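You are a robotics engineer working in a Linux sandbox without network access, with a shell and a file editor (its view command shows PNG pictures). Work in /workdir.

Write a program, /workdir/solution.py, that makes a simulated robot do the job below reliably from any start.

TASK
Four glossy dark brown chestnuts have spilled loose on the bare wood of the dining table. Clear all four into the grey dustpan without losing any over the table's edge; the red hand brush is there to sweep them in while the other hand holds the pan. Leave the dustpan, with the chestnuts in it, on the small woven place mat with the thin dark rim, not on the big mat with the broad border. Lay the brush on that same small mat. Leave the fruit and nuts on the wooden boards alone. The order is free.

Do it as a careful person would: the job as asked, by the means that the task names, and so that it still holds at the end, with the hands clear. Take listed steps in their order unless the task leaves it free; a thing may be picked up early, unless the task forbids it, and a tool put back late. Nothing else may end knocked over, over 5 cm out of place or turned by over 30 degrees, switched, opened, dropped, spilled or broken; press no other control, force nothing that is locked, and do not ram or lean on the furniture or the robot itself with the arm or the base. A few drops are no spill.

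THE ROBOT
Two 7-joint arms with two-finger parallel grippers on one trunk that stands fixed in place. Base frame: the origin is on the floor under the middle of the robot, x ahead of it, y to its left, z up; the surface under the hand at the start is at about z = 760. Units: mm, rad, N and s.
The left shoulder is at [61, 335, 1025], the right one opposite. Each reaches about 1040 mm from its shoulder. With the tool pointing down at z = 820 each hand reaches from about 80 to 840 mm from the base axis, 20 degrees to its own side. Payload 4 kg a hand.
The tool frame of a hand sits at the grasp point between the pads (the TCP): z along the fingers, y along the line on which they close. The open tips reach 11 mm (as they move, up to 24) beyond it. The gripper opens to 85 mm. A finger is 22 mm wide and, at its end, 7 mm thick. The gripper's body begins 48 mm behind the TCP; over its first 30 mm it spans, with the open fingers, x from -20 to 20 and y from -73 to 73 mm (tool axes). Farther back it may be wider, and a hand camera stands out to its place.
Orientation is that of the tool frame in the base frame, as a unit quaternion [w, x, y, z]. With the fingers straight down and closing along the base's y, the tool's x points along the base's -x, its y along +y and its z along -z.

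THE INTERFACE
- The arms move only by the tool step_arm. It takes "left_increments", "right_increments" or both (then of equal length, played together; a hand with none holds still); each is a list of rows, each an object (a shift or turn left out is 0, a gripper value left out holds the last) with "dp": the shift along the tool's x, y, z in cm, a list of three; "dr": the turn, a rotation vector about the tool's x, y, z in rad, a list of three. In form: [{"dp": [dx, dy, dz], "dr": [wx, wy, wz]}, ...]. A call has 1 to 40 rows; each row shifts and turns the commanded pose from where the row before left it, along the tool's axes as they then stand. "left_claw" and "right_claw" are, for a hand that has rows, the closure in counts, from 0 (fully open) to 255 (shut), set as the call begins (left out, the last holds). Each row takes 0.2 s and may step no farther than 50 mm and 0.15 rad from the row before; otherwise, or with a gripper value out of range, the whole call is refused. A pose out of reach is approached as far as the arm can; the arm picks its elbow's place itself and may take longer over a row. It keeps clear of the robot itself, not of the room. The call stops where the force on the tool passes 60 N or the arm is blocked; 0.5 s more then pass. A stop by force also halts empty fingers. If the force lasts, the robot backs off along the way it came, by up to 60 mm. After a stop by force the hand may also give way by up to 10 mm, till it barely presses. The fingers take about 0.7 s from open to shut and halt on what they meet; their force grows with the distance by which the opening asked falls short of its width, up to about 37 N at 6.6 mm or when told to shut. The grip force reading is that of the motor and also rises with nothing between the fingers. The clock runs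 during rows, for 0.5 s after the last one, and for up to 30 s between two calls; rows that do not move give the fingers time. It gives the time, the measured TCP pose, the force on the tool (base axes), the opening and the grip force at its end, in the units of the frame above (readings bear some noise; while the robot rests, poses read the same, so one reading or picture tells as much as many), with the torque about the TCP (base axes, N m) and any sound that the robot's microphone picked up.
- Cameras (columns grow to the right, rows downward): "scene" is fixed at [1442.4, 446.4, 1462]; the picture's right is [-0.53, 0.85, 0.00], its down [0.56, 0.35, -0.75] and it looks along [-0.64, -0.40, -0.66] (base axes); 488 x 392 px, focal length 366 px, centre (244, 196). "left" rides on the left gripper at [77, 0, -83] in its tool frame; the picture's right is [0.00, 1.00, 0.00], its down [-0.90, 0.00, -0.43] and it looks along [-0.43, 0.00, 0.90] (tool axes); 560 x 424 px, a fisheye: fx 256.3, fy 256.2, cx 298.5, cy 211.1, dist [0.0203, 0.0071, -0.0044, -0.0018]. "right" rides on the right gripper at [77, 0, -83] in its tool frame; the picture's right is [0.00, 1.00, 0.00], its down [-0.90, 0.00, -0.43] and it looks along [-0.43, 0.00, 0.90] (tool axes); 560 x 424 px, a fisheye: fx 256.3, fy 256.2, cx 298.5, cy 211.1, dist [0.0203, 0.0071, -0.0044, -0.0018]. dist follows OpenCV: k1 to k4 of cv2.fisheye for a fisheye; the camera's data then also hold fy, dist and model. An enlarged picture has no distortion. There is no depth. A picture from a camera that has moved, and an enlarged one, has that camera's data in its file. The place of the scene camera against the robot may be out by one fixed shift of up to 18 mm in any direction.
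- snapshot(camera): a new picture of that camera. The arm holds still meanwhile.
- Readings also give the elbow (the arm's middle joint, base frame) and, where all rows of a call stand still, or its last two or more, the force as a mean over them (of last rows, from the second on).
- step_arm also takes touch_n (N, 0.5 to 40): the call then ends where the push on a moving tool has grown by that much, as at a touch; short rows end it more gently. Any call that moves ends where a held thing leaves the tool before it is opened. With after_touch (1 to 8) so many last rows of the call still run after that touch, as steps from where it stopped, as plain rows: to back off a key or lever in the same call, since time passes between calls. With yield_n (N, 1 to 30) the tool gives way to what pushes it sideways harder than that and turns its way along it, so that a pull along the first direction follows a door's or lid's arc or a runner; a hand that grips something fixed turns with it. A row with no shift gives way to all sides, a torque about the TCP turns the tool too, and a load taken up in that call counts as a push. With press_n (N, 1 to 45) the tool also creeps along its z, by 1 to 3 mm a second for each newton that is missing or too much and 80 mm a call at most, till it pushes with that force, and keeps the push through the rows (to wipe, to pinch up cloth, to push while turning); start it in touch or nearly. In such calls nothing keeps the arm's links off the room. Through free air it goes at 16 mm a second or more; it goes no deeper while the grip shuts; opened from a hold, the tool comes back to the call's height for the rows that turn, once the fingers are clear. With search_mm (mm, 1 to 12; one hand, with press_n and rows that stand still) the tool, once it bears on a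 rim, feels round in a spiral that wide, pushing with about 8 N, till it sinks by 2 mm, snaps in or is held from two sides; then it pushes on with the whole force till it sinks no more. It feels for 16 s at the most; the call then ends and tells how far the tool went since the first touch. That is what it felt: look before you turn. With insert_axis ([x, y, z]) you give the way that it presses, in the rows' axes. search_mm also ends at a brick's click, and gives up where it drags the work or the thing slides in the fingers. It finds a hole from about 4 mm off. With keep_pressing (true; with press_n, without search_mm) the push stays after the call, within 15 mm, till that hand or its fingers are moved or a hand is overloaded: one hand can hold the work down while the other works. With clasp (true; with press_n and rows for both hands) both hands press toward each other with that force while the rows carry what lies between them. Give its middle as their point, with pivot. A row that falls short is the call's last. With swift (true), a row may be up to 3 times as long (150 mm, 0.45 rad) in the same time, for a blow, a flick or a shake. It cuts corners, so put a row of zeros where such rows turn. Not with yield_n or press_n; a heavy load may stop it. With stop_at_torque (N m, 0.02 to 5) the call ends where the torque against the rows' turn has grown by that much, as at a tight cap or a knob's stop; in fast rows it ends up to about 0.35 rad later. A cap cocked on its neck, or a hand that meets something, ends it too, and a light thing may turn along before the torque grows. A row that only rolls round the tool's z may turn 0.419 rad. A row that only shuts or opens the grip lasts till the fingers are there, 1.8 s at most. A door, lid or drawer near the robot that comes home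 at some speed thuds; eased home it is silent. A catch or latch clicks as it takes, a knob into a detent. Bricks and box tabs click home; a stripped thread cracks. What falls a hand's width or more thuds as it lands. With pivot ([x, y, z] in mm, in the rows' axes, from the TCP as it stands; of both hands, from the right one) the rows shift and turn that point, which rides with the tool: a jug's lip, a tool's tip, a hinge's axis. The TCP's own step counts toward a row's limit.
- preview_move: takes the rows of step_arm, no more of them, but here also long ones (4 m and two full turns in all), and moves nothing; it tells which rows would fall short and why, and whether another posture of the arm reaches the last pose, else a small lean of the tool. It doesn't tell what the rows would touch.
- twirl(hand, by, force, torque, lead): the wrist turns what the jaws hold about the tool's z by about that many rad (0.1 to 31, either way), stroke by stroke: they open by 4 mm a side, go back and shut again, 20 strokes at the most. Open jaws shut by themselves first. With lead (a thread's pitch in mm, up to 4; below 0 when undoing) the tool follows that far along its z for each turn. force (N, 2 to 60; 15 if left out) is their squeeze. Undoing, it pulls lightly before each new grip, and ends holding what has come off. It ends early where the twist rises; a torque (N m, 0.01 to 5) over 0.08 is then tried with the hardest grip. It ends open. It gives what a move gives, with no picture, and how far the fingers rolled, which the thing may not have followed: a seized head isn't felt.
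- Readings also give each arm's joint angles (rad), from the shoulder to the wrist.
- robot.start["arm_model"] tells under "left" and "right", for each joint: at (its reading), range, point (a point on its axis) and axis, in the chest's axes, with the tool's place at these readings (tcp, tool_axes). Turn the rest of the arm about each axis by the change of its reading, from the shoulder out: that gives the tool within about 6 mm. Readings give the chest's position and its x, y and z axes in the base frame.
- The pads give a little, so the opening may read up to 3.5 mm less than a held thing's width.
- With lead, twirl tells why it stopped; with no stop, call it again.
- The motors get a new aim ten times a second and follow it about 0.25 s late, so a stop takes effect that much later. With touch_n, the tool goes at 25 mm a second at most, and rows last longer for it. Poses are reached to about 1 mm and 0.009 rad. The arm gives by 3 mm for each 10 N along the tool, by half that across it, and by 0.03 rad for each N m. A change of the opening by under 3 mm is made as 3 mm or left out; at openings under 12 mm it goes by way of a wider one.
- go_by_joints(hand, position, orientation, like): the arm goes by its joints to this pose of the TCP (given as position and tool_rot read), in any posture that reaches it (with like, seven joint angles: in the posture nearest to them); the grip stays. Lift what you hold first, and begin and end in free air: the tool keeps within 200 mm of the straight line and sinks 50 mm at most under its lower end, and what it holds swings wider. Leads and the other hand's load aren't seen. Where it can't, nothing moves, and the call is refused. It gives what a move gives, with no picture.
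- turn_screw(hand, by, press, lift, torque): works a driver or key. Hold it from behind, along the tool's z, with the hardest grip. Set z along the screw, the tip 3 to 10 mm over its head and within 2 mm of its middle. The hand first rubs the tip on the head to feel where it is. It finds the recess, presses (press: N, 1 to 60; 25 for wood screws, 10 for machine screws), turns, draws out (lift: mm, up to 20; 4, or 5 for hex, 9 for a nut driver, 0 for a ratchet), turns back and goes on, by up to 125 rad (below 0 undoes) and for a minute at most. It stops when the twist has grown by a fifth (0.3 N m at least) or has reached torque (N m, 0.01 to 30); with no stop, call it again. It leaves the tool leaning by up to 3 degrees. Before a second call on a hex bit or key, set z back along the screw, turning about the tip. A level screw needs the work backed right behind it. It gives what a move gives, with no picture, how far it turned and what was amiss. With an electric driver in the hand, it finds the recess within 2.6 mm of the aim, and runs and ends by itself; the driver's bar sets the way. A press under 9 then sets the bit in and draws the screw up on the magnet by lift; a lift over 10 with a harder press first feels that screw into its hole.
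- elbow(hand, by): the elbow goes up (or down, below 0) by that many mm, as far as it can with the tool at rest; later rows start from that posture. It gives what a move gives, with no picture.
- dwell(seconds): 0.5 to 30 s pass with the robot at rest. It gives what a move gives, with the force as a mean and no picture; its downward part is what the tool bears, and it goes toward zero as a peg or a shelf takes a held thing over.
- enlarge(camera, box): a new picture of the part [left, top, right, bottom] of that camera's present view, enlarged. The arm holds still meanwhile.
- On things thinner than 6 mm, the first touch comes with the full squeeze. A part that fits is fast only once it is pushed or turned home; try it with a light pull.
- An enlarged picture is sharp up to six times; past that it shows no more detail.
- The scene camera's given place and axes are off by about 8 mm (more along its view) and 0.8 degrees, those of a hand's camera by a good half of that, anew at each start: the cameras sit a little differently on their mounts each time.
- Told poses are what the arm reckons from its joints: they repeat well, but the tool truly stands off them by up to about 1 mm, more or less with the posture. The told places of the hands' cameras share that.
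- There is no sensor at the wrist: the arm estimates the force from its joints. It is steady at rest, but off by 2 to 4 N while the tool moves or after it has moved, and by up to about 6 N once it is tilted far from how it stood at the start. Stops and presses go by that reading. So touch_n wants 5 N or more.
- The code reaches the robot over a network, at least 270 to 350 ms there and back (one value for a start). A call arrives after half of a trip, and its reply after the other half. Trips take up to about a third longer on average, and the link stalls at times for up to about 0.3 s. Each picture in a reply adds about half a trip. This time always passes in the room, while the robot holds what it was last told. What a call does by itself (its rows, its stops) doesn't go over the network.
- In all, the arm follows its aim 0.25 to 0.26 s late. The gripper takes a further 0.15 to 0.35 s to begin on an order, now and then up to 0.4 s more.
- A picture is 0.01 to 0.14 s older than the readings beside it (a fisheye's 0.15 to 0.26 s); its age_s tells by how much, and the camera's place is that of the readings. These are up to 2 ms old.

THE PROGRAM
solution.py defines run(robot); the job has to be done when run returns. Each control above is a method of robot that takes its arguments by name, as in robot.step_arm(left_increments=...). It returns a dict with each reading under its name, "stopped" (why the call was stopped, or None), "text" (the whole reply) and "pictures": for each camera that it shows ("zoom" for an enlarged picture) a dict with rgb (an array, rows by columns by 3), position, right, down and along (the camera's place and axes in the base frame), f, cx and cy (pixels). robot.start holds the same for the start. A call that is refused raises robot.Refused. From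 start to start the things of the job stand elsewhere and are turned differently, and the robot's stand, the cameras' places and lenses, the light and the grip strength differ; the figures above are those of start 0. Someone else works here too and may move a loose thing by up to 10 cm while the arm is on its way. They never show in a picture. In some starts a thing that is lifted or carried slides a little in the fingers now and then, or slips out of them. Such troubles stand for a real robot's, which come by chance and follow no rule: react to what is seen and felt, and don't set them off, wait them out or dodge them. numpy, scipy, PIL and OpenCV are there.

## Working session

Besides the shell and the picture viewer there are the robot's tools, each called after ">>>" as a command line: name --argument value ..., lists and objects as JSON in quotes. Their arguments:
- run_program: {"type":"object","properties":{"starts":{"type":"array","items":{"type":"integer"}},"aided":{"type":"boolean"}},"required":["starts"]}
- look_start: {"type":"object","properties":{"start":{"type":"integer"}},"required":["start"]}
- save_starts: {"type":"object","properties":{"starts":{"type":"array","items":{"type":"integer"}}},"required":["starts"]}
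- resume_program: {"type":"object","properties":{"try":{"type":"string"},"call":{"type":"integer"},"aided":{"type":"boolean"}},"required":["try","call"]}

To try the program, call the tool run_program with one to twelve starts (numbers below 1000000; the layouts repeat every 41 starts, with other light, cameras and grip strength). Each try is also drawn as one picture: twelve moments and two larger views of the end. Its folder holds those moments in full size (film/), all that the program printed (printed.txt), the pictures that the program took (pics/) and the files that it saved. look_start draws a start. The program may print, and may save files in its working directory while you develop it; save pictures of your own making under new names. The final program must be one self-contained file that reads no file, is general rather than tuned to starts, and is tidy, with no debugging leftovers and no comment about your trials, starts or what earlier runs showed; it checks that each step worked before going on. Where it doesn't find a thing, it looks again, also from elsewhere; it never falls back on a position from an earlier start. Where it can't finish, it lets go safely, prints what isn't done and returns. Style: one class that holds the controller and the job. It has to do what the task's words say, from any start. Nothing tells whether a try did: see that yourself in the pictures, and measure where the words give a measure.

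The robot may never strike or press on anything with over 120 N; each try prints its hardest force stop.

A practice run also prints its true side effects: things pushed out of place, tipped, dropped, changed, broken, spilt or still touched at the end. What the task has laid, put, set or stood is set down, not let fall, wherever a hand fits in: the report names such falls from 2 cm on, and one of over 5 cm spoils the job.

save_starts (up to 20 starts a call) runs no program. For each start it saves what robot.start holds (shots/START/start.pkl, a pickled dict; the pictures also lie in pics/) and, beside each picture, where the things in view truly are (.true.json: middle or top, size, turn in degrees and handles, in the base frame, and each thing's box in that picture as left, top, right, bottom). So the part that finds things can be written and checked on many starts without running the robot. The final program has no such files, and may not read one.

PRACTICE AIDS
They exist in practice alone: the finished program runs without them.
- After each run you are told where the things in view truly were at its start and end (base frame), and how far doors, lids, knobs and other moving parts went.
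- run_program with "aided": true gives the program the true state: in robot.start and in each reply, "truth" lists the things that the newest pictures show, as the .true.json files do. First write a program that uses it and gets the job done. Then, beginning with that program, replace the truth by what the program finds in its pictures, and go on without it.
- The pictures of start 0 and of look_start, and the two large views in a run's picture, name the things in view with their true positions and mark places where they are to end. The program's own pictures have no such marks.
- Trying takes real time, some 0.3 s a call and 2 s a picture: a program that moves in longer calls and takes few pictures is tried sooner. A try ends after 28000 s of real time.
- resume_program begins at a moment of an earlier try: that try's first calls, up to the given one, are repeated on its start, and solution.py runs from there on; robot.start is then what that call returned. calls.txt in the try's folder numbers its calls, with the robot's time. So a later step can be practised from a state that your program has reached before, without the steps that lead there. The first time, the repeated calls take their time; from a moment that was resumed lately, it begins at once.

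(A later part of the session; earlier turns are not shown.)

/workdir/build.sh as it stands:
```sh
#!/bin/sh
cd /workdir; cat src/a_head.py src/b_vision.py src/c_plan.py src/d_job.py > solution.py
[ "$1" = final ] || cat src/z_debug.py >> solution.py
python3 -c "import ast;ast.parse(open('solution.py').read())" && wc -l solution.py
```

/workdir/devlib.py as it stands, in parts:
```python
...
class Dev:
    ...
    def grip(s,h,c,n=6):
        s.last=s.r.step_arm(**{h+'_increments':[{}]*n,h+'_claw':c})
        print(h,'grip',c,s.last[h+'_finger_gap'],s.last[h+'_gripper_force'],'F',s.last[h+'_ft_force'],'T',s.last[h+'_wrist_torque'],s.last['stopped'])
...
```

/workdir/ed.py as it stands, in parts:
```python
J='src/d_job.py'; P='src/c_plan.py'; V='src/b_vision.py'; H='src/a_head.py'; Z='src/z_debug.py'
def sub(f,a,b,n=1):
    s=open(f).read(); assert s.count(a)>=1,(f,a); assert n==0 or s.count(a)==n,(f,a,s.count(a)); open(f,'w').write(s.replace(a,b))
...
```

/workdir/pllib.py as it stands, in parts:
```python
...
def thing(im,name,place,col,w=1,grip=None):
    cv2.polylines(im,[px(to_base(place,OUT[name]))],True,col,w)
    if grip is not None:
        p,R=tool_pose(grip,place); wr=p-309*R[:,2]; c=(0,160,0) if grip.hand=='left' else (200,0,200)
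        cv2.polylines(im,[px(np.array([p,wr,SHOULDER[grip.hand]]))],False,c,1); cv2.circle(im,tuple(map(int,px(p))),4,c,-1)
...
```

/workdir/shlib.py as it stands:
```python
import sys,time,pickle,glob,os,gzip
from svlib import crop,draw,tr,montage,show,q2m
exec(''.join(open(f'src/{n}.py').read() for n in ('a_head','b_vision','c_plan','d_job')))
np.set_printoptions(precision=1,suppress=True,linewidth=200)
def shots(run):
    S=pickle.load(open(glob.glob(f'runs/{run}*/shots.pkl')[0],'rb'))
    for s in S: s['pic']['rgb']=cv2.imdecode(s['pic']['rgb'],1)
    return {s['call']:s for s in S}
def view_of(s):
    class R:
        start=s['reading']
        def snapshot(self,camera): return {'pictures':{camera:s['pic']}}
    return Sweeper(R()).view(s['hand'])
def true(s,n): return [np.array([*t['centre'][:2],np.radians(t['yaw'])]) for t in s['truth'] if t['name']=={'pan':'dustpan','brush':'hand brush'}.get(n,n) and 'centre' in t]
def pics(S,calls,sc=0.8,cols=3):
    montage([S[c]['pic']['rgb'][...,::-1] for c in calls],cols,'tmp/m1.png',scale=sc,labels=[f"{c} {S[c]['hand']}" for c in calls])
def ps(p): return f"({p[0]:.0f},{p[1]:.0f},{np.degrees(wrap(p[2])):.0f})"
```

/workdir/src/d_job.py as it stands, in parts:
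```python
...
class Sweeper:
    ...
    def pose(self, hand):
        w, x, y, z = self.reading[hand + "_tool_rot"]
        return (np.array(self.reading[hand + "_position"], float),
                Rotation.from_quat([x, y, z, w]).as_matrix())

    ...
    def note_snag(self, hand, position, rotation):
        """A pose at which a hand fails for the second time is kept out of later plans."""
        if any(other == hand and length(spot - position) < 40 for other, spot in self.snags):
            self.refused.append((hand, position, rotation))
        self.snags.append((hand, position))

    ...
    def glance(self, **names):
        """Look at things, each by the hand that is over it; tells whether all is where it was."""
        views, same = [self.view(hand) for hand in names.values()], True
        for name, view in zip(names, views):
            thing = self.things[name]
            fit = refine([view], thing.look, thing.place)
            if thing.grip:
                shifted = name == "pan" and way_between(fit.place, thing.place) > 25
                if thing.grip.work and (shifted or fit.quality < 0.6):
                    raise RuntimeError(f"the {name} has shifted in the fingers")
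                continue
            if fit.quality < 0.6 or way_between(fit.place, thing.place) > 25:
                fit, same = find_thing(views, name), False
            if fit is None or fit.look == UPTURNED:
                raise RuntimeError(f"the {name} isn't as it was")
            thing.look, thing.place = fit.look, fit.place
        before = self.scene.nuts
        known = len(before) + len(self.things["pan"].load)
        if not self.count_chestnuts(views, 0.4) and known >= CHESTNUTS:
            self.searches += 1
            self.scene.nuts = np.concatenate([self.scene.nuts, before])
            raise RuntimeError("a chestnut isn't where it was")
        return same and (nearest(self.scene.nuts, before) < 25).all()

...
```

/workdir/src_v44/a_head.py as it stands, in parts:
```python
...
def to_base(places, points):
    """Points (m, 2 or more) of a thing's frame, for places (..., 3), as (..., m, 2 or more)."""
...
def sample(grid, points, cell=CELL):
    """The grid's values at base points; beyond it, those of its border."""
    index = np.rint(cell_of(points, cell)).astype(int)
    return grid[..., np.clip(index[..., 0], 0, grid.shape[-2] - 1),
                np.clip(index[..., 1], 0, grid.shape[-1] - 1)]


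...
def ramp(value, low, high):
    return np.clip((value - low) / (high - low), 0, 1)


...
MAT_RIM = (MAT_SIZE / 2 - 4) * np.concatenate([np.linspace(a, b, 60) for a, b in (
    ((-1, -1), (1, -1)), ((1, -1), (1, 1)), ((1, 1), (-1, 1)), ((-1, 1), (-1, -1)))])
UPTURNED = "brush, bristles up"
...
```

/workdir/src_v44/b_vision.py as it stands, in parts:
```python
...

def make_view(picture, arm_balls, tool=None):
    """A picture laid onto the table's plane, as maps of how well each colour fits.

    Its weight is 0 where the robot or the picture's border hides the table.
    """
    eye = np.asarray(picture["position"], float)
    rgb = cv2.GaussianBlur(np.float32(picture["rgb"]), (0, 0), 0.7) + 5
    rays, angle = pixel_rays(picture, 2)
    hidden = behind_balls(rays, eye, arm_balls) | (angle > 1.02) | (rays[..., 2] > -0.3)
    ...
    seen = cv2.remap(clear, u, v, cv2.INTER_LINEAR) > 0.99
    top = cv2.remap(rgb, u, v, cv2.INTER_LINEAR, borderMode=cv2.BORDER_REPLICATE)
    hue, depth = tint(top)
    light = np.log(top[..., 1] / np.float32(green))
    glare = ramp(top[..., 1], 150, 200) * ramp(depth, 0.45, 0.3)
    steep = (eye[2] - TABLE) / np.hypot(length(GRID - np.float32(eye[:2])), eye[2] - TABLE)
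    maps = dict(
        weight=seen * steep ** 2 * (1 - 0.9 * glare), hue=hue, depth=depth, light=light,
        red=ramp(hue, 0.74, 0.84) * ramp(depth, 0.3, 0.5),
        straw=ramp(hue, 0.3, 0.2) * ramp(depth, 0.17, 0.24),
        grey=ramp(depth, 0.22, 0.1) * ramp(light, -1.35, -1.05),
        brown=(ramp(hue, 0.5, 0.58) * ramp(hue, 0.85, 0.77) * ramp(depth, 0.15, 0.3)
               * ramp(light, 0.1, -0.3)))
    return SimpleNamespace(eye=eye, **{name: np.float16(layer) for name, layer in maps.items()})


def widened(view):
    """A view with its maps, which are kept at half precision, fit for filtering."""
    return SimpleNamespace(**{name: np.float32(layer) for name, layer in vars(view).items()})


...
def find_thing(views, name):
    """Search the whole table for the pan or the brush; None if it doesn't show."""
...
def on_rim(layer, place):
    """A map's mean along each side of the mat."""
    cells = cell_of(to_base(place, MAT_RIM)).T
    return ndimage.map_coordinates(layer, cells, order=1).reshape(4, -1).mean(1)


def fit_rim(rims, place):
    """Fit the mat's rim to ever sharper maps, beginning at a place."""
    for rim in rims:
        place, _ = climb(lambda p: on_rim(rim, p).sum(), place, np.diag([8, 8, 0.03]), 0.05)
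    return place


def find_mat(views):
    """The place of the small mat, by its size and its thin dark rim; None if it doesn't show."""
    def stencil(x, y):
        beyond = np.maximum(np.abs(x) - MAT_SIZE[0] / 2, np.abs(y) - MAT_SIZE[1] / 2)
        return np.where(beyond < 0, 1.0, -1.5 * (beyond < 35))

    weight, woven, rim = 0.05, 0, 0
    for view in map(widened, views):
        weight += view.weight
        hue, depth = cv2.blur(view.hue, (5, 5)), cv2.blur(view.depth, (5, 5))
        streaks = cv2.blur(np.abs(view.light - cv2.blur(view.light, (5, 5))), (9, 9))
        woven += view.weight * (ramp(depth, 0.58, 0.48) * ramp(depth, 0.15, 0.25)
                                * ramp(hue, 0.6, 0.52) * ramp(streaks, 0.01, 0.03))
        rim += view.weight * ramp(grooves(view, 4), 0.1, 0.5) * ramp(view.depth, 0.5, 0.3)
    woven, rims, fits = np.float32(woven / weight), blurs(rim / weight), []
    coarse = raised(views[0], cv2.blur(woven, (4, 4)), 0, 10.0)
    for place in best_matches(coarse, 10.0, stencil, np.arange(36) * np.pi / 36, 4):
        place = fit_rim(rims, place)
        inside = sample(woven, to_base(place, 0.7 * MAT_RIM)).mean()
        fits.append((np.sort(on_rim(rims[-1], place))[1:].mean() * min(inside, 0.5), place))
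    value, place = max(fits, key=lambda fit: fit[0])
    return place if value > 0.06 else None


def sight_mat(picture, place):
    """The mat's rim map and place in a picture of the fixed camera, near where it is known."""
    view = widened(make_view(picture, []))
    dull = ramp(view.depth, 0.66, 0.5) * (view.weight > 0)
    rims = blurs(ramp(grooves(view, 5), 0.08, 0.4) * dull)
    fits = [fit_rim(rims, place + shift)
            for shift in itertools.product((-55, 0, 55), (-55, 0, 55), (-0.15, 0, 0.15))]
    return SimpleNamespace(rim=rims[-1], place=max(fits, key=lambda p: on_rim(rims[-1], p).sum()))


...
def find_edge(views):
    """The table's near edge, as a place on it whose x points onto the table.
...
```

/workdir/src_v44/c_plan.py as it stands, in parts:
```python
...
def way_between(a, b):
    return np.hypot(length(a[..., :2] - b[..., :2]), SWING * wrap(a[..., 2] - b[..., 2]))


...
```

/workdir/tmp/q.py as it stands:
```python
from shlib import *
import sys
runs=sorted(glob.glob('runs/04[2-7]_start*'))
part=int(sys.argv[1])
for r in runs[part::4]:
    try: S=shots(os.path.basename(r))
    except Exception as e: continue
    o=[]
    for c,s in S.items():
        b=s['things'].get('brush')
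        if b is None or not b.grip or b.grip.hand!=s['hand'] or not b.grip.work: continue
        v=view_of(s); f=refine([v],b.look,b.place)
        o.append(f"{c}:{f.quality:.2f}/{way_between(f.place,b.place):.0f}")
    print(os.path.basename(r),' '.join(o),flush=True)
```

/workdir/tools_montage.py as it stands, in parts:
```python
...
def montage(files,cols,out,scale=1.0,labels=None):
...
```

```bash
cd /workdir && grep -n -B7 -A3 "EXC" runs/047_start20522/log.txt | cut -c1-260; echo ======; grep -n -B5 -A3 "EXC" runs/047_start20518/log.txt | cut -c1-260; cat svs.py
```

```text
82-[466 c212] glance ok  (432,405) load (62,-24) (5,-31) (32,-33)
83-[475 c216] glance ok  (432,405) load (1,-25) (61,-22) (29,-29)
84-[481 c219] carry pan (650,150,90) j[-0.1  1.4 -1.2  1.2  0.6  0.7  1. ]
85-[485 c221] lower ok sag -0.1
86-[485 c221] take brush:l(-54, 0)+0.7(902,76,15)
87-[494 c225] glance ok  (432,405) load (1,-25) (61,-22) (29,-29)
88-[501 c229] glance ok  (432,405) load (1,-25) (61,-22) (29,-29)
89:[504 c232] EXC in carry RuntimeError("the left hand didn't get there: None") | pan(650,151,90) brush(902,77,17) nuts (432,405) load (1,-25) (61,-22) (29,-29)
90-[504 c232] let_go 
91-[516 c236] lower WRONG sag 11.0
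92-[521 c239] carry brush (900,-25,0) j[ 0.6  1.2  0.3  0.8  0.2  0.6 -0.8]
--
146-[890 c405] carry brush, bristles left (509,485,-120) j[-0.6  0.9 -0.2  1.3 -0.   1.2  2.5]
147-[890 c405] stroke sag 2.6
148-[890 c407] glance ok  (522,344) load (1,-25) (62,-21) (28,-32)
149-[890 c407] follow pB
150-[896 c410] carry pan (650,100,90) j[-0.1  1.2 -0.7  1.2 -0.3  0.7  1.6]
151-[899 c412] lower ok sag -0.8
152-[903 c415] carry brush, bristles left (449,434,-90) j[-0.7  0.7 -0.2  1.9 -0.2  0.7  2.3]
153:[903 c417] EXC in glance RuntimeError("a chestnut isn't where it was") | pan(650,100,90) brush, bristles left(449,435,-90) nuts (522,344) load (-0,-25) (62,-23) (30,-33)
154-[903 c417] let_go 
155-[908 c420] carry brush, bristles left (450,500,-90) j[-0.8  0.7 -0.2  1.7 -0.2  0.9  2.3]
156-[912 c422] lower ok sag 3.1
======
11-[111 c44] glance ok  (588,-275) (535,-122) (680,-152) (520,-252) load 
12-[131 c59] carry pan (825,25,-150)(675,100,-105) j[ 0.1  1.4 -0.8  0.6  0.2  0.9  1.1]
13-[136 c61] lower ok sag 1.9
14-[136 c61] release pan sag 2
15-[147 c65] take pan:l(-85, 0)+0.75(676,101,-105)
16:[157 c69] EXC in glance RuntimeError("a chestnut isn't where it was") | pan(670,94,-105) brush(674,-275,-60) nuts (680,-152) (535,-122) (588,-275) (588,-275) (535,-122) (680,-152) (520,-252) load 
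17-[157 c69] let_go 
18-[190 c89] look_at [ 340. -750.]
19-[199 c92] survey pan(681,102,-105) brush(680,-286,-61) nuts (535,-125) (588,-275) (680,-155) (518,-258) load  mat(816,226,0) edge(490,-1,-0)
# usage: svs.py PART -> chestnut candidates of every recorded survey
from shlib import *
import re
part=int(sys.argv[1]); out=[]
runs=sorted(d[5:] for p in ('040','042','046') for d in glob.glob(f'runs/{p}_*') if os.path.exists(d+'/shots.pkl'))
for run in runs[part::2]:
    S=shots(run); begin=0; n=0
    for l in open(f'runs/{run}/log.txt'):
        m=re.match(r'\[\d+ c(\d+)\] (\w+) (.*)',l)
        if not m: continue
        c,k,r=int(m.group(1)),m.group(2),m.group(3)
        if k=='let_go': begin=c
        if k=='survey':
            n+=1
            if n>6 and 'nuts  load' not in r: continue
            g=lambda name: np.array([float(x) for x in re.search(name+r'\((-?\d+),(-?\d+),(-?\d+)\)',r).groups()])*[1,1,np.pi/180]
            look=re.search(r'(brush[a-z, ]*)\(',r).group(1)
            V=[view_of(S[x]) for x in S if begin<x<=c]
            sc,su=nut_maps(V,[("walls",g('pan')),(look,g(look))]); E=g('edge')
            sc[(to_local(E,GRID)[...,0]<5)|(length(GRID)>1150)]=0
            P=peaks(sc,0.2,9); L=to_local(g('pan'),P); ins=(L[:,0]>PAN_BACK)&(L[:,0]<PAN_SAFE)&(np.abs(L[:,1])<PAN_SIDE)
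            out.append((run,c,np.column_stack([P,ins,to_local(E,P)[:,0]])))
pickle.dump(out,open(f'tmp/svs_{part}.pkl','wb'))
```

```bash
cd /workdir && cat > tmp/x.py <<'E'
from ed import *
sub(V,"red=ramp(hue, 0.74, 0.84) * ramp(depth, 0.3, 0.5),","red=ramp(hue, 0.74, 0.84) * ramp(depth, 0.22, 0.38),")
sub(J,'''                shifted = name == "pan" and way_between(fit.place, thing.place) > 25
                if thing.grip.work and (shifted or fit.quality < 0.6):
                    raise RuntimeError(f"the {name} has shifted in the fingers")
                continue
            if fit.quality < 0.6 or way_between(fit.place, thing.place) > 25:
                fit, same = find_thing(views, name), False
            if fit is None or fit.look == UPTURNED:
                raise RuntimeError(f"the {name} isn't as it was")
''','''                off = way_between(fit.place, thing.place) > 25 or fit.quality < 0.6
                if thing.grip.work and (off if name == "pan" else fit.quality < 0.4):
                    self.note_snag(names[name], *self.pose(names[name]))
                    raise RuntimeError(f"the {name} has shifted in the fingers")
                continue
            if fit.quality < 0.6 or way_between(fit.place, thing.place) > 25:
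                fit = find_thing(views, name)
            if fit is None or fit.look == UPTURNED:
                raise RuntimeError(f"the {name} isn't as it was")
            same = same and fit.look == thing.look and way_between(fit.place, thing.place) <= 25
''')
E
python3 - < tmp/x.py && cat > tmp/q3.py <<'E'
from shlib import *
import re
part=int(sys.argv[1])
src=open('src/b_vision.py').read()
a=src.index('def make_view'); b=src.index('def widened')
new=make_view
g=dict(globals()); exec(src[a:b].replace("ramp(depth, 0.22, 0.38)","ramp(depth, 0.3, 0.5)"),g); old=g['make_view']
runs=sorted(d[5:] for p in ('046','047') for d in glob.glob(f'runs/{p}_*') if os.path.exists(d+'/shots.pkl'))
for run in runs[part::2]:
    S=shots(run); begin=0; n=0
    for l in open(f'runs/{run}/log.txt'):
        m=re.match(r'\[\d+ c(\d+)\] (\w+) (.*)',l)
        if not m: continue
        c,k,r=int(m.group(1)),m.group(2),m.group(3)
        if k=='let_go': begin=c
        if k=='survey':
            n+=1
            if n>2 and 'bristles' not in r: continue
            o=[]
            for f in (old,new):
                globals()['make_view']=f
                V=[view_of(S[x]) for x in S if begin<x<=c]
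                o.append((find_thing(V,'brush'),find_edge(V)))
            (A,Ea),(B,Eb)=o
            print(run,c,A.look,'' if A.look==B.look else 'DIFF '+B.look,f'{A.quality:.2f} {B.quality:.2f} d{way_between(A.place,B.place):.1f} e{way_between(Ea,Eb):.1f}',flush=True)
E
for p in 0 1; do timeout 560 python3 - $p < tmp/q3.py > tmp/q$p.txt 2>&1 & done; wait; cat tmp/q0.txt tmp/q1.txt | sort
```

```text
046_start16419 24 brush  0.74 0.74 d0.0 e0.0
046_start16419 313 brush  0.89 0.89 d0.0 e0.0
046_start16429 19 brush  0.85 0.85 d0.0 e0.0
046_start16429 89 brush  0.89 0.89 d0.0 e0.0
046_start20503 118 brush  0.87 0.87 d0.0 e0.0
046_start20503 22 brush  0.85 0.85 d0.0 e0.0
046_start20510 19 brush  0.91 0.91 d0.0 e0.0
046_start20510 79 brush  0.90 0.90 d0.0 e0.0
046_start20517 26 brush  0.88 0.88 d0.0 e0.0
046_start20517 283 brush  0.92 0.92 d0.0 e0.0
046_start20517 538 brush, bristles up  0.87 0.87 d0.0 e0.0
046_start20517 570 brush, bristles left  0.93 0.93 d0.0 e0.0
046_start20517 670 brush, bristles left  1.25 1.25 d0.0 e0.0
046_start20529 177 brush  0.94 0.94 d0.0 e0.0
046_start20529 19 brush  0.84 0.84 d0.0 e0.0
046_start20533 196 brush, bristles right  0.80 0.80 d0.0 e0.0
046_start20533 22 brush  0.84 0.84 d0.0 e0.0
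046_start20533 518 brush, bristles right  1.13 1.13 d0.0 e0.0
046_start20533 70 brush  0.92 0.92 d0.0 e0.0
046_start20538 148 brush  0.88 0.88 d0.0 e0.0
046_start20538 19 brush  0.89 0.89 d0.0 e0.0
047_start20501 22 brush  0.81 0.81 d0.0 e0.0
047_start20501 232 brush  0.88 0.88 d0.0 e0.0
047_start20512 19 brush  0.87 0.87 d0.0 e0.0
047_start20512 253 brush  0.95 0.95 d0.0 e0.0
047_start20518 19 brush  0.82 0.82 d0.0 e0.0
047_start20518 92 brush  0.79 0.79 d0.0 e0.0
047_start20519 26 brush  0.79 0.79 d0.0 e0.0
047_start20519 356 brush  0.99 0.99 d0.0 e0.0
047_start20522 26 brush  0.84 0.84 d0.0 e0.0
047_start20522 280 brush  0.78 0.78 d0.0 e0.0
047_start20524 198 brush  0.85 0.85 d0.0 e0.0
047_start20524 26 brush  0.87 0.87 d0.0 e0.0
047_start20537 119 brush  0.92 0.92 d0.0 e0.0
047_start20537 19 brush  0.82 0.82 d0.0 e0.0
047_start20538 19 brush  0.89 0.89 d0.0 e0.0
047_start20538 291 brush  0.90 0.90 d0.0 e0.0
```

```bash
cd /workdir && sed -i "s/globals()\['make_view'\]=f/__import__('shlib').make_view=f/" tmp/q3.py && for p in 0 1; do timeout 570 python3 - $p < tmp/q3.py > tmp/q$p.txt 2>&1 & done; wait; cat tmp/q0.txt tmp/q1.txt | sort
```

```text
046_start16419 24 brush  0.68 0.74 d0.0 e0.0
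046_start16419 313 brush  0.88 0.89 d0.6 e0.0
046_start16429 19 brush  0.81 0.85 d0.0 e0.0
046_start16429 89 brush  0.83 0.89 d0.1 e0.0
046_start20503 118 brush  0.82 0.87 d0.4 e0.0
046_start20503 22 brush  0.81 0.85 d0.0 e0.0
046_start20510 19 brush  0.90 0.91 d0.2 e0.0
046_start20510 79 brush  0.89 0.90 d0.3 e0.0
046_start20517 26 brush  0.83 0.88 d2.2 e0.0
046_start20517 283 brush  0.86 0.92 d2.7 e0.0
046_start20517 538 brush, bristles up  0.87 0.87 d0.0 e0.0
046_start20517 570 brush, bristles left  0.92 0.93 d0.5 e0.0
046_start20517 670 brush, bristles left  1.24 1.25 d7.6 e0.0
046_start20529 177 brush  0.93 0.94 d0.0 e0.0
046_start20529 19 brush  0.83 0.84 d1.2 e0.0
046_start20533 196 brush, bristles right  0.78 0.80 d0.9 e0.0
046_start20533 22 brush  0.84 0.84 d1.1 e0.0
046_start20533 518 brush, bristles right  1.19 1.13 d3.6 e0.0
046_start20533 70 brush  0.92 0.92 d0.0 e0.0
046_start20538 148 brush  0.81 0.88 d0.3 e0.0
046_start20538 19 brush  0.85 0.89 d0.5 e0.0
047_start20501 22 brush  0.81 0.81 d0.0 e0.0
047_start20501 232 brush  0.87 0.88 d0.0 e0.0
047_start20512 19 brush  0.82 0.87 d0.3 e0.0
047_start20512 253 brush  0.94 0.95 d0.9 e0.0
047_start20518 19 brush  0.81 0.82 d0.2 e0.0
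047_start20518 92 brush  0.79 0.79 d2.6 e0.0
047_start20519 26 brush  0.75 0.79 d0.8 e0.0
047_start20519 356 brush  0.98 0.99 d0.5 e0.0
047_start20522 26 brush  0.80 0.84 d0.3 e0.0
047_start20522 280 brush  0.74 0.78 d0.2 e0.0
047_start20524 198 brush  0.84 0.85 d0.0 e0.0
047_start20524 26 brush  0.87 0.87 d0.0 e0.0
047_start20537 119 brush  0.95 0.92 d1.8 e0.0
047_start20537 19 brush  0.79 0.82 d0.0 e0.0
047_start20538 19 brush  0.85 0.89 d0.5 e0.0
047_start20538 291 brush  0.89 0.90 d0.0 e0.0
```

```bash
cd /workdir && sed -i "s/runs\/04\[2-7\]_start\*/runs\/04[27]_start*37/; s/part::4/part::1/" tmp/q.py && python3 - 0 < tmp/q.py
```

```text
042_start16437 76:0.85/6 83:0.93/12 85:0.93/12 93:0.93/12 105:0.92/11 113:1.00/30 118:1.00/14 134:0.94/8 139:1.00/5 147:0.99/7 159:0.95/5 167:1.00/4 174:0.96/12 183:0.98/7 281:1.00/3 297:0.99/4 309:1.00/10 317:1.00/4
047_start20537 174:0.70/14 181:0.82/2 189:0.87/6 225:0.86/12 258:0.82/6 289:0.84/15 322:0.85/14 355:0.85/7 386:0.82/15
```

```bash
cd /workdir && grep -l Traceback runs/0[34]*/log.txt; ./build.sh && cp -r src src_v45
```

```text
1938 solution.py
```

>>> run_program --starts '[20537,24604,24607,24613,24620,24626,24631,24640]'

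```text
start 20537: the program ran to its end; ended at 736 s after 340 calls; force stops 0; side effects: none; picture: runs/048_start20537/film.png
truly, at the start (base frame, mm): chestnut middle [552.0, -122.0, 769.0], turned -52.0 degrees; dustpan top [962.0, -211.0, 765.0], turned 164.0 degrees; chestnut middle [720.0, -138.0, 770.0], turned 5.0 degrees; chestnut middle [715.0, -398.0, 769.0], turned 44.0 degrees; chestnut middle [570.0, -198.0, 769.0], turned -175.0 degrees; dustpan middle [999.0, -222.0, 792.0], turned 164.0 degrees; bamboo place mat middle [810.0, 230.0, 762.0], turned 90.0 degrees; hand brush middle [792.0, 22.0, 799.0], turned -179.0 degrees; torch spark button middle [827.0, -582.0, 908.0], slid to -0.0 (shut 0.0, open 4.0); torch gas valve middle [855.0, -581.0, 887.0], turned to 0.0 degrees (shut 0.0, open 90.0); cook's torch middle [838.0, -612.0, 832.0], turned 20.0 degrees
truly, at the end (base frame, mm): chestnut middle [935.0, 208.0, 777.0], turned -105.0 degrees; dustpan top [875.0, 229.0, 768.0], turned 15.0 degrees; chestnut middle [918.0, 239.0, 777.0], turned -20.0 degrees; chestnut middle [881.0, 239.0, 777.0], turned -7.0 degrees; chestnut middle [914.0, 284.0, 777.0], turned 167.0 degrees; dustpan middle [838.0, 219.0, 795.0], turned 15.0 degrees; bamboo place mat middle [810.0, 230.0, 762.0], turned 90.0 degrees; hand brush middle [605.0, 215.0, 802.0], turned 90.0 degrees; tealight block middle [662.0, 685.0, 785.0], turned -57.0 degrees
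truly, parts that move: torch spark button slides from 0 (shut) to 4 (open) mm: -0 at the start, -0 to -0 on the way, -0 at the end; torch gas valve turns from 0 (shut) to 90 (open) degrees: 0 at the start, 0 to 0 on the way, 0 at the end
Looking again, as the left arm can't take the brush that way.
Looking again, as the pan has slid in the fingers or is on something.
Done: the pan with the chestnuts and the brush are on the small mat.

start 24604: the program ran to its end; ended at 518 s after 258 calls; force stops 0; side effects: none; picture: runs/048_start24604/film.png
truly, at the start (base frame, mm): chestnut middle [570.0, -147.0, 769.0], turned 150.0 degrees; dustpan top [974.0, -263.0, 765.0], turned 173.0 degrees; chestnut middle [626.0, -284.0, 770.0], turned -107.0 degrees; chestnut middle [570.0, -479.0, 769.0], turned -153.0 degrees; chestnut middle [666.0, -212.0, 769.0], turned -45.0 degrees; dustpan middle [1011.0, -268.0, 792.0], turned 173.0 degrees; bamboo place mat middle [860.0, 230.0, 762.0], turned 90.0 degrees; hand brush middle [749.0, -6.0, 799.0], turned 177.0 degrees
truly, at the end (base frame, mm): chestnut middle [940.0, 214.0, 777.0], turned -113.0 degrees; dustpan top [937.0, 243.0, 768.0], turned -15.0 degrees; chestnut middle [934.0, 183.0, 777.0], turned -19.0 degrees; chestnut middle [971.0, 214.0, 777.0], turned -49.0 degrees; chestnut middle [952.0, 245.0, 777.0], turned -12.0 degrees; dustpan middle [900.0, 253.0, 795.0], turned -15.0 degrees; bamboo place mat middle [860.0, 229.0, 762.0], turned 90.0 degrees; hand brush middle [649.0, 209.0, 802.0], turned 90.0 degrees; tealight block middle [712.0, 685.0, 785.0], turned -57.0 degrees
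truly, parts that move: torch spark button slides from 0 (shut) to 4 (open) mm: -0 at the start, -0 to -0 on the way, -0 at the end; torch gas valve turns from 0 (shut) to 90 (open) degrees: 0 at the start, 0 to 0 on the way, 0 at the end
Done: the pan with the chestnuts and the brush are on the small mat.

start 24607: the program ran to its end; ended at 666 s after 331 calls; force stops 0; side effects: none; picture: runs/048_start24607/film.png
truly, at the start (base frame, mm): chestnut middle [513.0, -154.0, 769.0], turned 172.0 degrees; dustpan top [1013.0, -287.0, 765.0], turned -2.0 degrees; chestnut middle [545.0, -284.0, 770.0], turned -22.0 degrees; chestnut middle [651.0, -392.0, 769.0], turned -77.0 degrees; chestnut middle [823.0, -451.0, 769.0], turned -65.0 degrees; dustpan middle [975.0, -286.0, 792.0], turned -2.0 degrees; bamboo place mat middle [810.0, 230.0, 762.0], turned 90.0 degrees; hand brush middle [676.0, -135.0, 799.0], turned 82.0 degrees
truly, at the end (base frame, mm): chestnut middle [948.0, 188.0, 777.0], turned -56.0 degrees; dustpan top [917.0, 210.0, 768.0], turned 1.0 degrees; chestnut middle [925.0, 164.0, 777.0], turned 119.0 degrees; chestnut middle [904.0, 188.0, 776.0], turned 44.0 degrees; chestnut middle [937.0, 219.0, 777.0], turned 23.0 degrees; dustpan middle [879.0, 210.0, 795.0], turned 1.0 degrees; bamboo place mat middle [810.0, 230.0, 762.0], turned 90.0 degrees; hand brush middle [620.0, 229.0, 802.0], turned 75.0 degrees
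truly, parts that move: torch spark button slides from 0 (shut) to 4 (open) mm: -0 at the start, -0 to -0 on the way, -0 at the end; torch gas valve turns from 0 (shut) to 90 (open) degrees: 0 at the start, 0 to 0 on the way, 0 at the end
Looking again, as the pan has slid in the fingers or is on something.
Looking again, as the pan has slid in the fingers or is on something.
Done: the pan with the chestnuts and the brush are on the small mat.

start 24613: the program ran to its end; ended at 776 s after 401 calls; force stops 0; side effects: none; picture: runs/048_start24613/film.png
truly, at the start (base frame, mm): chestnut middle [563.0, -182.0, 769.0], turned -89.0 degrees; dustpan top [990.0, -120.0, 765.0], turned 97.0 degrees; chestnut middle [698.0, -257.0, 770.0], turned 171.0 degrees; chestnut middle [641.0, -224.0, 769.0], turned 52.0 degrees; chestnut middle [708.0, -514.0, 769.0], turned 12.0 degrees; dustpan middle [995.0, -157.0, 792.0], turned 97.0 degrees; bamboo place mat middle [810.0, 280.0, 762.0], turned 90.0 degrees; hand brush middle [584.0, 1.0, 799.0], turned 155.0 degrees
truly, at the end (base frame, mm): chestnut middle [936.0, 226.0, 777.0], turned 24.0 degrees; dustpan top [903.0, 259.0, 768.0], turned -1.0 degrees; chestnut middle [910.0, 281.0, 777.0], turned -32.0 degrees; chestnut middle [904.0, 226.0, 777.0], turned 160.0 degrees; chestnut middle [937.0, 295.0, 777.0], turned 122.0 degrees; dustpan middle [865.0, 259.0, 795.0], turned -1.0 degrees; bamboo place mat middle [810.0, 280.0, 762.0], turned 90.0 degrees; hand brush middle [608.0, 274.0, 802.0], turned 74.0 degrees; tealight block middle [662.0, 735.0, 785.0], turned -57.0 degrees
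truly, parts that move: torch spark button slides from 0 (shut) to 4 (open) mm: -0 at the start, -0 to -0 on the way, -0 at the end; torch gas valve turns from 0 (shut) to 90 (open) degrees: 0 at the start, 0 to 0 on the way, 0 at the end
Looking again, as can't find the mat.
Looking again, as can't find the mat.
Looking again, as can't find the mat.
Looking again, as can't find the mat.
Looking again, as can't find the mat.
Looking again, as can't find the mat.
Not done: the end wasn't checked.

start 24620: the program ran to its end; ended at 436 s after 216 calls; force stops 0; side effects: none; picture: runs/048_start24620/film.png
truly, at the start (base frame, mm): chestnut middle [581.0, -105.0, 769.0], turned -60.0 degrees; dustpan top [995.0, -178.0, 765.0], turned 85.0 degrees; chestnut middle [651.0, -409.0, 770.0], turned 85.0 degrees; chestnut middle [571.0, -217.0, 769.0], turned 82.0 degrees; chestnut middle [722.0, -451.0, 769.0], turned -175.0 degrees; dustpan middle [992.0, -216.0, 792.0], turned 85.0 degrees; bamboo place mat middle [810.0, 230.0, 762.0], turned 90.0 degrees; hand brush middle [590.0, -21.0, 799.0], turned 2.0 degrees
truly, at the end (base frame, mm): chestnut middle [950.0, 143.0, 777.0], turned 79.0 degrees; dustpan top [905.0, 193.0, 768.0], turned 0.0 degrees; chestnut middle [933.0, 204.0, 777.0], turned 149.0 degrees; chestnut middle [943.0, 174.0, 777.0], turned -152.0 degrees; chestnut middle [918.0, 155.0, 777.0], turned -58.0 degrees; dustpan middle [867.0, 193.0, 795.0], turned 0.0 degrees; bamboo place mat middle [810.0, 230.0, 762.0], turned 90.0 degrees; hand brush middle [624.0, 217.0, 802.0], turned 75.0 degrees; tealight block middle [662.0, 685.0, 785.0], turned -57.0 degrees
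truly, parts that move: torch spark button slides from 0 (shut) to 4 (open) mm: -0 at the start, -0 to -0 on the way, -0 at the end; torch gas valve turns from 0 (shut) to 90 (open) degrees: 0 at the start, 0 to 0 on the way, 0 at the end
Done: the pan with the chestnuts and the brush are on the small mat.

start 24626: the program ran to its end; ended at 583 s after 280 calls; force stops 0; side effects: none; picture: runs/048_start24626/film.png
truly, at the start (base frame, mm): chestnut middle [515.0, -103.0, 769.0], turned -135.0 degrees; dustpan top [831.0, -277.0, 765.0], turned 86.0 degrees; chestnut middle [538.0, -222.0, 770.0], turned 26.0 degrees; chestnut middle [511.0, -321.0, 769.0], turned 139.0 degrees; chestnut middle [677.0, -530.0, 769.0], turned 108.0 degrees; dustpan middle [828.0, -315.0, 792.0], turned 86.0 degrees; bamboo place mat middle [810.0, 230.0, 762.0], turned 90.0 degrees; hand brush middle [771.0, -20.0, 799.0], turned -180.0 degrees
truly, at the end (base frame, mm): chestnut middle [903.0, 193.0, 777.0], turned -84.0 degrees; dustpan top [883.0, 243.0, 768.0], turned -15.0 degrees; chestnut middle [905.0, 239.0, 777.0], turned 114.0 degrees; chestnut middle [871.0, 182.0, 777.0], turned -115.0 degrees; chestnut middle [874.0, 244.0, 776.0], turned -151.0 degrees; dustpan middle [847.0, 252.0, 795.0], turned -15.0 degrees; bamboo place mat middle [810.0, 230.0, 762.0], turned 90.0 degrees; hand brush middle [587.0, 226.0, 802.0], turned 90.0 degrees; tealight block middle [662.0, 685.0, 785.0], turned -57.0 degrees
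truly, parts that move: torch spark button slides from 0 (shut) to 4 (open) mm: -0 at the start, -0 to -0 on the way, -0 at the end; torch gas valve turns from 0 (shut) to 90 (open) degrees: 0 at the start, 0 to 0 on the way, 0 at the end
Done: the pan with the chestnuts and the brush are on the small mat.

start 24631: the program ran to its end; ended at 497 s after 252 calls; force stops 0; side effects: none; picture: runs/048_start24631/film.png
truly, at the start (base frame, mm): chestnut middle [731.0, -190.0, 769.0], turned -122.0 degrees; dustpan top [975.0, -196.0, 765.0], turned -178.0 degrees; chestnut middle [701.0, -253.0, 770.0], turned -132.0 degrees; chestnut middle [621.0, -120.0, 769.0], turned 147.0 degrees; chestnut middle [688.0, -100.0, 769.0], turned -81.0 degrees; dustpan middle [1013.0, -195.0, 792.0], turned -178.0 degrees; bamboo place mat middle [810.0, 230.0, 762.0], turned 90.0 degrees; hand brush middle [771.0, -20.0, 799.0], turned -180.0 degrees
truly, at the end (base frame, mm): chestnut middle [932.0, 221.0, 777.0], turned -6.0 degrees; dustpan top [905.0, 216.0, 768.0], turned 0.0 degrees; chestnut middle [910.0, 188.0, 777.0], turned -61.0 degrees; chestnut middle [940.0, 188.0, 777.0], turned -102.0 degrees; chestnut middle [937.0, 156.0, 777.0], turned 17.0 degrees; dustpan middle [868.0, 216.0, 795.0], turned 0.0 degrees; bamboo place mat middle [810.0, 230.0, 762.0], turned 90.0 degrees; hand brush middle [614.0, 220.0, 802.0], turned 90.0 degrees; tealight block middle [662.0, 685.0, 785.0], turned -57.0 degrees
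truly, parts that move: torch spark button slides from 0 (shut) to 4 (open) mm: -0 at the start, -0 to -0 on the way, -0 at the end; torch gas valve turns from 0 (shut) to 90 (open) degrees: 0 at the start, 0 to 0 on the way, 0 at the end
Looking again, as the pan has slid in the fingers or is on something.
Done: the pan with the chestnuts and the brush are on the small mat.

start 24640: the program ran to its end; ended at 630 s after 307 calls; force stops 0; side effects: none; picture: runs/048_start24640/film.png
truly, at the start (base frame, mm): chestnut middle [642.0, -216.0, 769.0], turned 126.0 degrees; dustpan top [1007.0, -61.0, 765.0], turned -176.0 degrees; chestnut middle [527.0, -290.0, 770.0], turned 143.0 degrees; chestnut middle [760.0, -324.0, 769.0], turned 121.0 degrees; chestnut middle [659.0, -536.0, 769.0], turned 98.0 degrees; dustpan middle [1045.0, -58.0, 792.0], turned -176.0 degrees; bamboo place mat middle [810.0, 280.0, 762.0], turned 90.0 degrees; hand brush middle [603.0, -15.0, 799.0], turned -5.0 degrees
truly, at the end (base frame, mm): chestnut middle [907.0, 286.0, 777.0], turned -125.0 degrees; dustpan top [888.0, 267.0, 768.0], turned 15.0 degrees; chestnut middle [936.0, 266.0, 777.0], turned -119.0 degrees; chestnut middle [883.0, 263.0, 776.0], turned -123.0 degrees; chestnut middle [922.0, 234.0, 777.0], turned -151.0 degrees; dustpan middle [851.0, 257.0, 795.0], turned 15.0 degrees; bamboo place mat middle [810.0, 280.0, 762.0], turned 90.0 degrees; hand brush middle [621.0, 280.0, 802.0], turned 75.0 degrees; tealight block middle [662.0, 735.0, 785.0], turned -57.0 degrees
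truly, parts that move: torch spark button slides from 0 (shut) to 4 (open) mm: -0 at the start, -0 to -0 on the way, -0 at the end; torch gas valve turns from 0 (shut) to 90 (open) degrees: 0 at the start, 0 to 0 on the way, 0 at the end
Looking again, as the brush has slid in the fingers or is on something.
Done: the pan with the chestnuts and the brush are on the small mat.
```

```bash
cd /workdir; grep -E "survey|EXC" runs/048_start24613/log.txt | cut -c1-220; python3 -c "
from shlib import *
S=shots('048_start24613')
k=list(S); print(k)
c=[x for x in k if x>180][:12]
pics(S,c,0.55,4)
"
```

```text
[37 c19] survey pan(1003,-160,96) brush(586,5,155) nuts (565,-180) (702,-255) (642,-220) (715,-510) load  mat(810,280,180) edge(487,1,0)
[464 c226] EXC in survey RuntimeError("can't find the mat") | pan(860,259,-1) brush(609,281,75) nuts  load (67,-31) (42,24) (69,39) (34,-33)
[526 c261] EXC in survey RuntimeError("can't find the mat") | pan(860,259,-1) brush(609,281,75) nuts  load (67,-31) (42,24) (69,39) (34,-33)
[587 c296] EXC in survey RuntimeError("can't find the mat") | pan(860,259,-1) brush(609,281,75) nuts  load (67,-31) (42,24) (69,39) (34,-33)
[650 c331] EXC in survey RuntimeError("can't find the mat") | pan(860,259,-1) brush(609,281,75) nuts  load (67,-31) (42,24) (69,39) (34,-33)
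[711 c366] EXC in survey RuntimeError("can't find the mat") | pan(860,259,-1) brush(609,281,75) nuts  load (67,-31) (42,24) (69,39) (34,-33)
[774 c401] EXC in survey RuntimeError("can't find the mat") | pan(860,259,-1) brush(609,281,75) nuts  load (67,-31) (42,24) (69,39) (34,-33)
[3, 4, 6, 7, 9, 10, 12, 13, 15, 16, 18, 19, 24, 28, 41, 45, 66, 70, 91, 95, 96, 97, 105, 106, 113, 114, 123, 124, 137, 138, 145, 146, 194, 195, 197, 198, 200, 201, 203, 204, 206, 207, 209, 210, 213, 214, 216, 217, 219, 220, 222, 223, 225, 226, 229, 230, 232, 233, 235, 236, 238, 239, 241, 242, 244, 245, 248, 249, 251, 252, 254, 255, 257, 258, 260, 261, 264, 265, 267, 268, 270, 271, 273, 274, 276, 277, 279, 280, 283, 284, 286, 287, 289, 290, 292, 293, 295, 296, 299, 300, 302, 303, 305, 306, 308, 309, 311, 312, 314, 315, 318, 319, 321, 322, 324, 325, 327, 328, 330, 331, 334, 335, 337, 338, 340, 341, 343, 344, 346, 347, 349, 350, 353, 354, 356, 357, 359, 360, 362, 363, 365, 366, 369, 370, 372, 373, 375, 376, 378, 379, 381, 382, 384, 385, 388, 389, 391, 392, 394, 395, 397, 398, 400, 401]
```

View /workdir/tmp/m1.png

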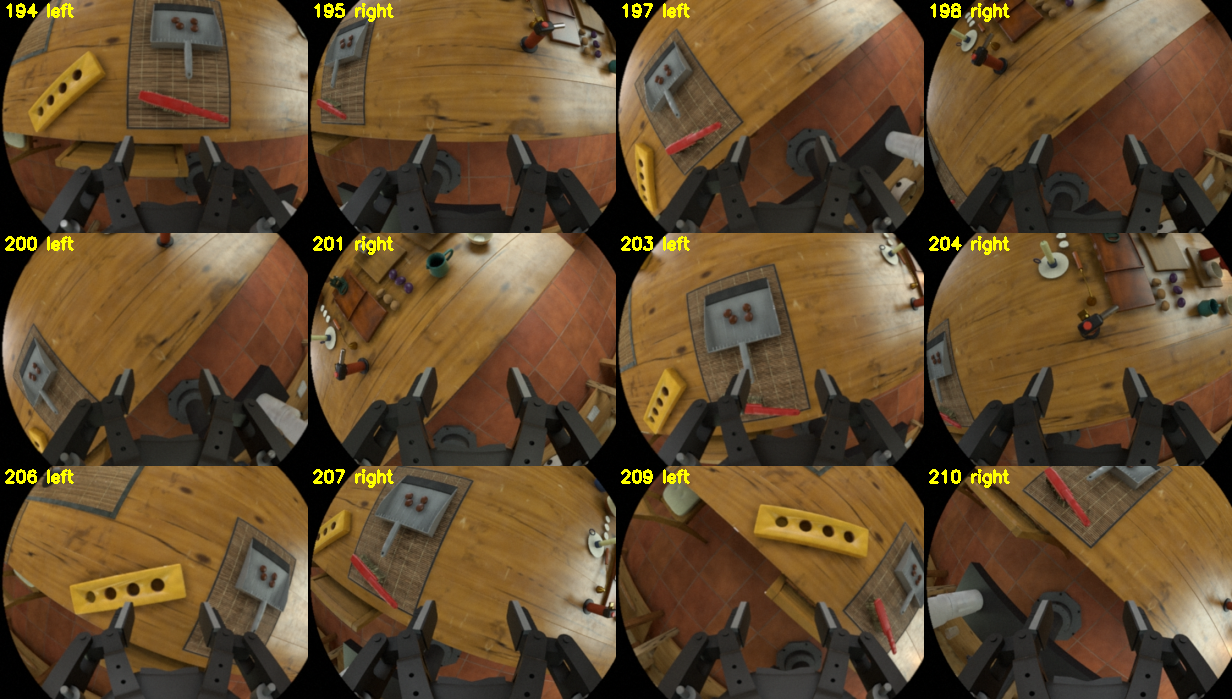

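```bash
cd /workdir && cat > tmp/mm.py <<'E'
from shlib import *
import re
def surveys(run,limit=3):
    S=shots(run); begin=0; out=[]
    L=open(f'runs/{run}/log.txt').read().split('\n')
    for l in L:
        m=re.match(r'\[\d+ c(\d+)\] (\w+) (.*)',l)
        if not m: continue
        c,k,r=int(m.group(1)),m.group(2),m.group(3)
        if k=='let_go': begin=c
        if k=='survey' or 'EXC in survey' in l:
            mm=re.search(r'mat\((-?\d+),(-?\d+),(-?\d+)\)',r)
            if mm: mat=np.array([float(x) for x in mm.groups()])*[1,1,np.pi/180]
            out.append((c,[S[x] for x in S if begin<x<=c][:13],mat))
    return out if len(out)<=limit else [out[0],out[1],out[-1]]
E
cat > tmp/q4.py <<'E'
exec(open('tmp/mm.py').read())
src=open('src/b_vision.py').read()
a=src.index('def find_mat'); b=src.index('def sight_mat')
exec(src[a:b].replace("    value, place = max(fits","    return fits,woven,rims\n    value, place = max(fits").replace('def find_mat','def fm'))
ims=[]
for run in ['048_start24613','048_start24620']:
    for c,shs,mat in surveys(run)[:2]:
        V=[view_of(s) for s in shs]
        fits,woven,rims=fm(V)
        print(run,c,[(round(float(v),3),ps(p)) for v,p in fits],'rim',(100*on_rim(rims[-1],fit_rim(rims,mat))).round(),'inside',sample(woven,to_base(mat,0.7*MAT_RIM)).mean())
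        for v in V:
            p=to_base(mat,0.85*MAT_RIM); w=sample(v.weight,p)>0.3
            if w.sum()>60: print('    ',np.median(sample(v.hue,p)[w]),np.median(sample(v.depth,p)[w]), np.median(sample(v.depth,to_base(mat,1.2*MAT_RIM))[w]))
        ims.append(np.uint8(255*np.dstack([woven,woven,np.clip(rims[-1]*2,0,1)]))[100:560,350:950])
montage(ims,2,'tmp/m1.png',scale=0.9)
E
python3 - < tmp/q4.py
```

```text
048_start24613 19 [(0.073, '(810,280,-0)'), (0.073, '(810,280,180)'), (0.042, '(726,374,90)'), (0.046, '(726,189,90)')] rim [17. 13. 14.  4.] inside 0.63461
     0.4255 0.421 0.622
     0.4048 0.3413 0.6494
     0.4062 0.3887 0.6294
     0.396 0.349 0.525
     0.417 0.4138 0.6567
     0.4153 0.3872 0.654
     0.4116 0.3662 0.628
     0.4124 0.4038 0.6733
     0.4192 0.3975 0.6553
048_start24613 226 [(0.051, '(808,279,0)'), (0.051, '(808,279,180)'), (0.029, '(718,189,90)'), (0.051, '(808,279,-0)')] rim [19. 14.  8.  4.] inside 0.3838573
     0.4253 0.4204 0.618
     0.4302 0.3877 0.6387
     0.414 0.3848 0.624
     0.4053 0.3413 0.53
     0.4224 0.413 0.6396
     0.402 0.373 0.641
     0.424 0.3801 0.628
     0.415 0.4106 0.6777
     0.4297 0.4065 0.6553
     0.4255 0.4172 0.636
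048_start24620 19 [(0.107, '(801,224,0)'), (0.106, '(801,224,180)'), (0.073, '(711,134,90)'), (0.107, '(801,224,-0)')] rim [15.  8. 24. 25.] inside 0.85327214
     0.434 0.4033 0.585
     0.4062 0.3237 0.5723
     0.4077 0.3809 0.624
     0.399 0.3337 0.55
     0.4326 0.4048 0.643
     0.4207 0.3657 0.5815
     0.4348 0.3762 0.6104
     0.4263 0.3953 0.6494
     0.437 0.4019 0.634
048_start24620 216 [(0.104, '(801,224,0)'), (0.049, '(711,316,90)'), (0.103, '(801,224,180)'), (0.104, '(801,224,-0)')] rim [13.  8. 25. 29.] inside 0.45967463
     0.419 0.3887 0.571
     0.4395 0.3472 0.573
     0.4033 0.303 0.617
     0.2025 0.10846 0.5615
     0.4062 0.3665 0.634
     -0.48 0.005737 0.584
     0.4497 0.373 0.6196
     0.423 0.3916 0.6465
     0.4512 0.3994 0.6426
```

View /workdir/tmp/m1.png

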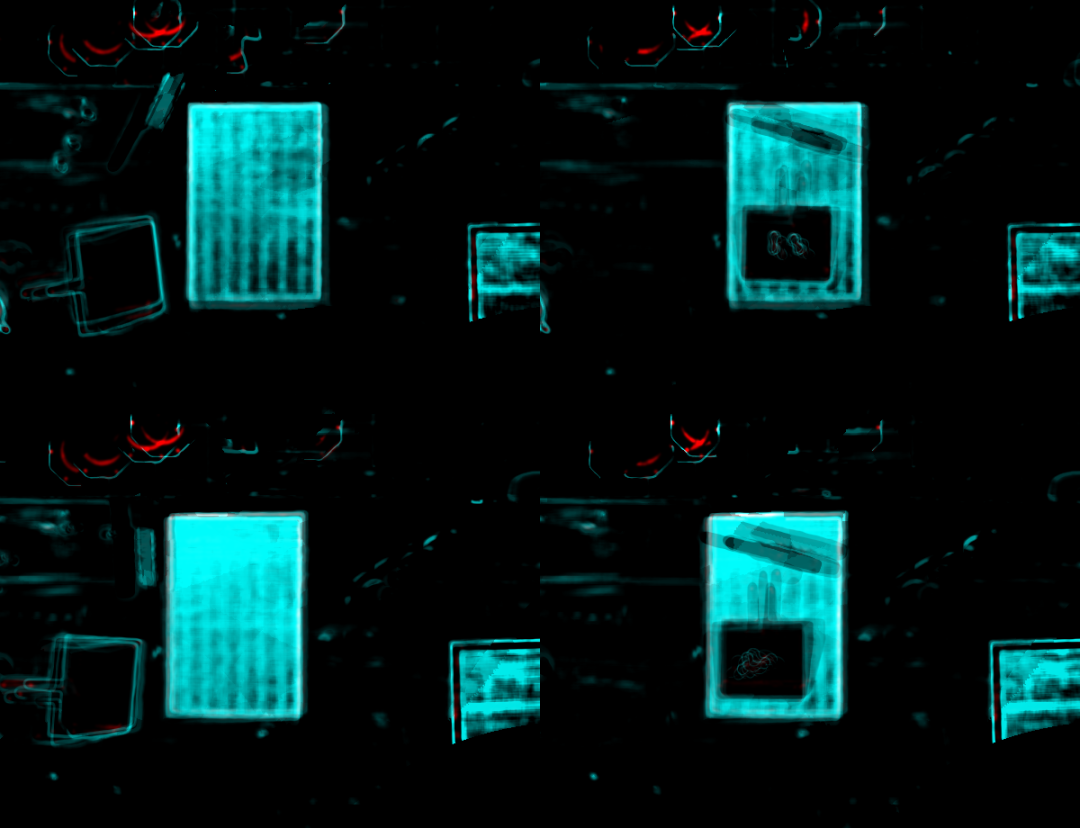

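```bash
cd /workdir && cat > tmp/q5.py <<'E'
exec(open('tmp/mm.py').read())
part=int(sys.argv[1])
src=open('src/b_vision.py').read()
a=src.index('def find_mat'); b=src.index('def sight_mat')
exec(src[a:b].replace("    coarse = raised","    return woven,rims\n    coarse = raised").replace('def find_mat','def fm'))
runs=sorted(d[5:] for p in ('040','042','046','047','048') for d in glob.glob(f'runs/{p}_*') if os.path.exists(d+'/shots.pkl'))
out=[]
for run in runs[part::2]:
    try: sv=surveys(run,2)
    except Exception as e: print(run,e); continue
    for c,shs,mat in sv[:1]+sv[-1:]:
        try: V=[view_of(s) for s in shs]
        except Exception as e: print(run,e); continue
        woven,rims=fm(V)
        out.append((run,c,mat,np.uint8(woven*255),np.float16(rims[-1]),np.float16(rims[1]),np.float16(rims[0])))
pickle.dump(out,open(f'tmp/mats{part}.pkl','wb'))
print(len(out))
E
for p in 0 1; do timeout 570 python3 - $p < tmp/q5.py > tmp/q$p.txt 2>&1 & done; wait; cat tmp/q0.txt tmp/q1.txt
```

```text
40
40
```

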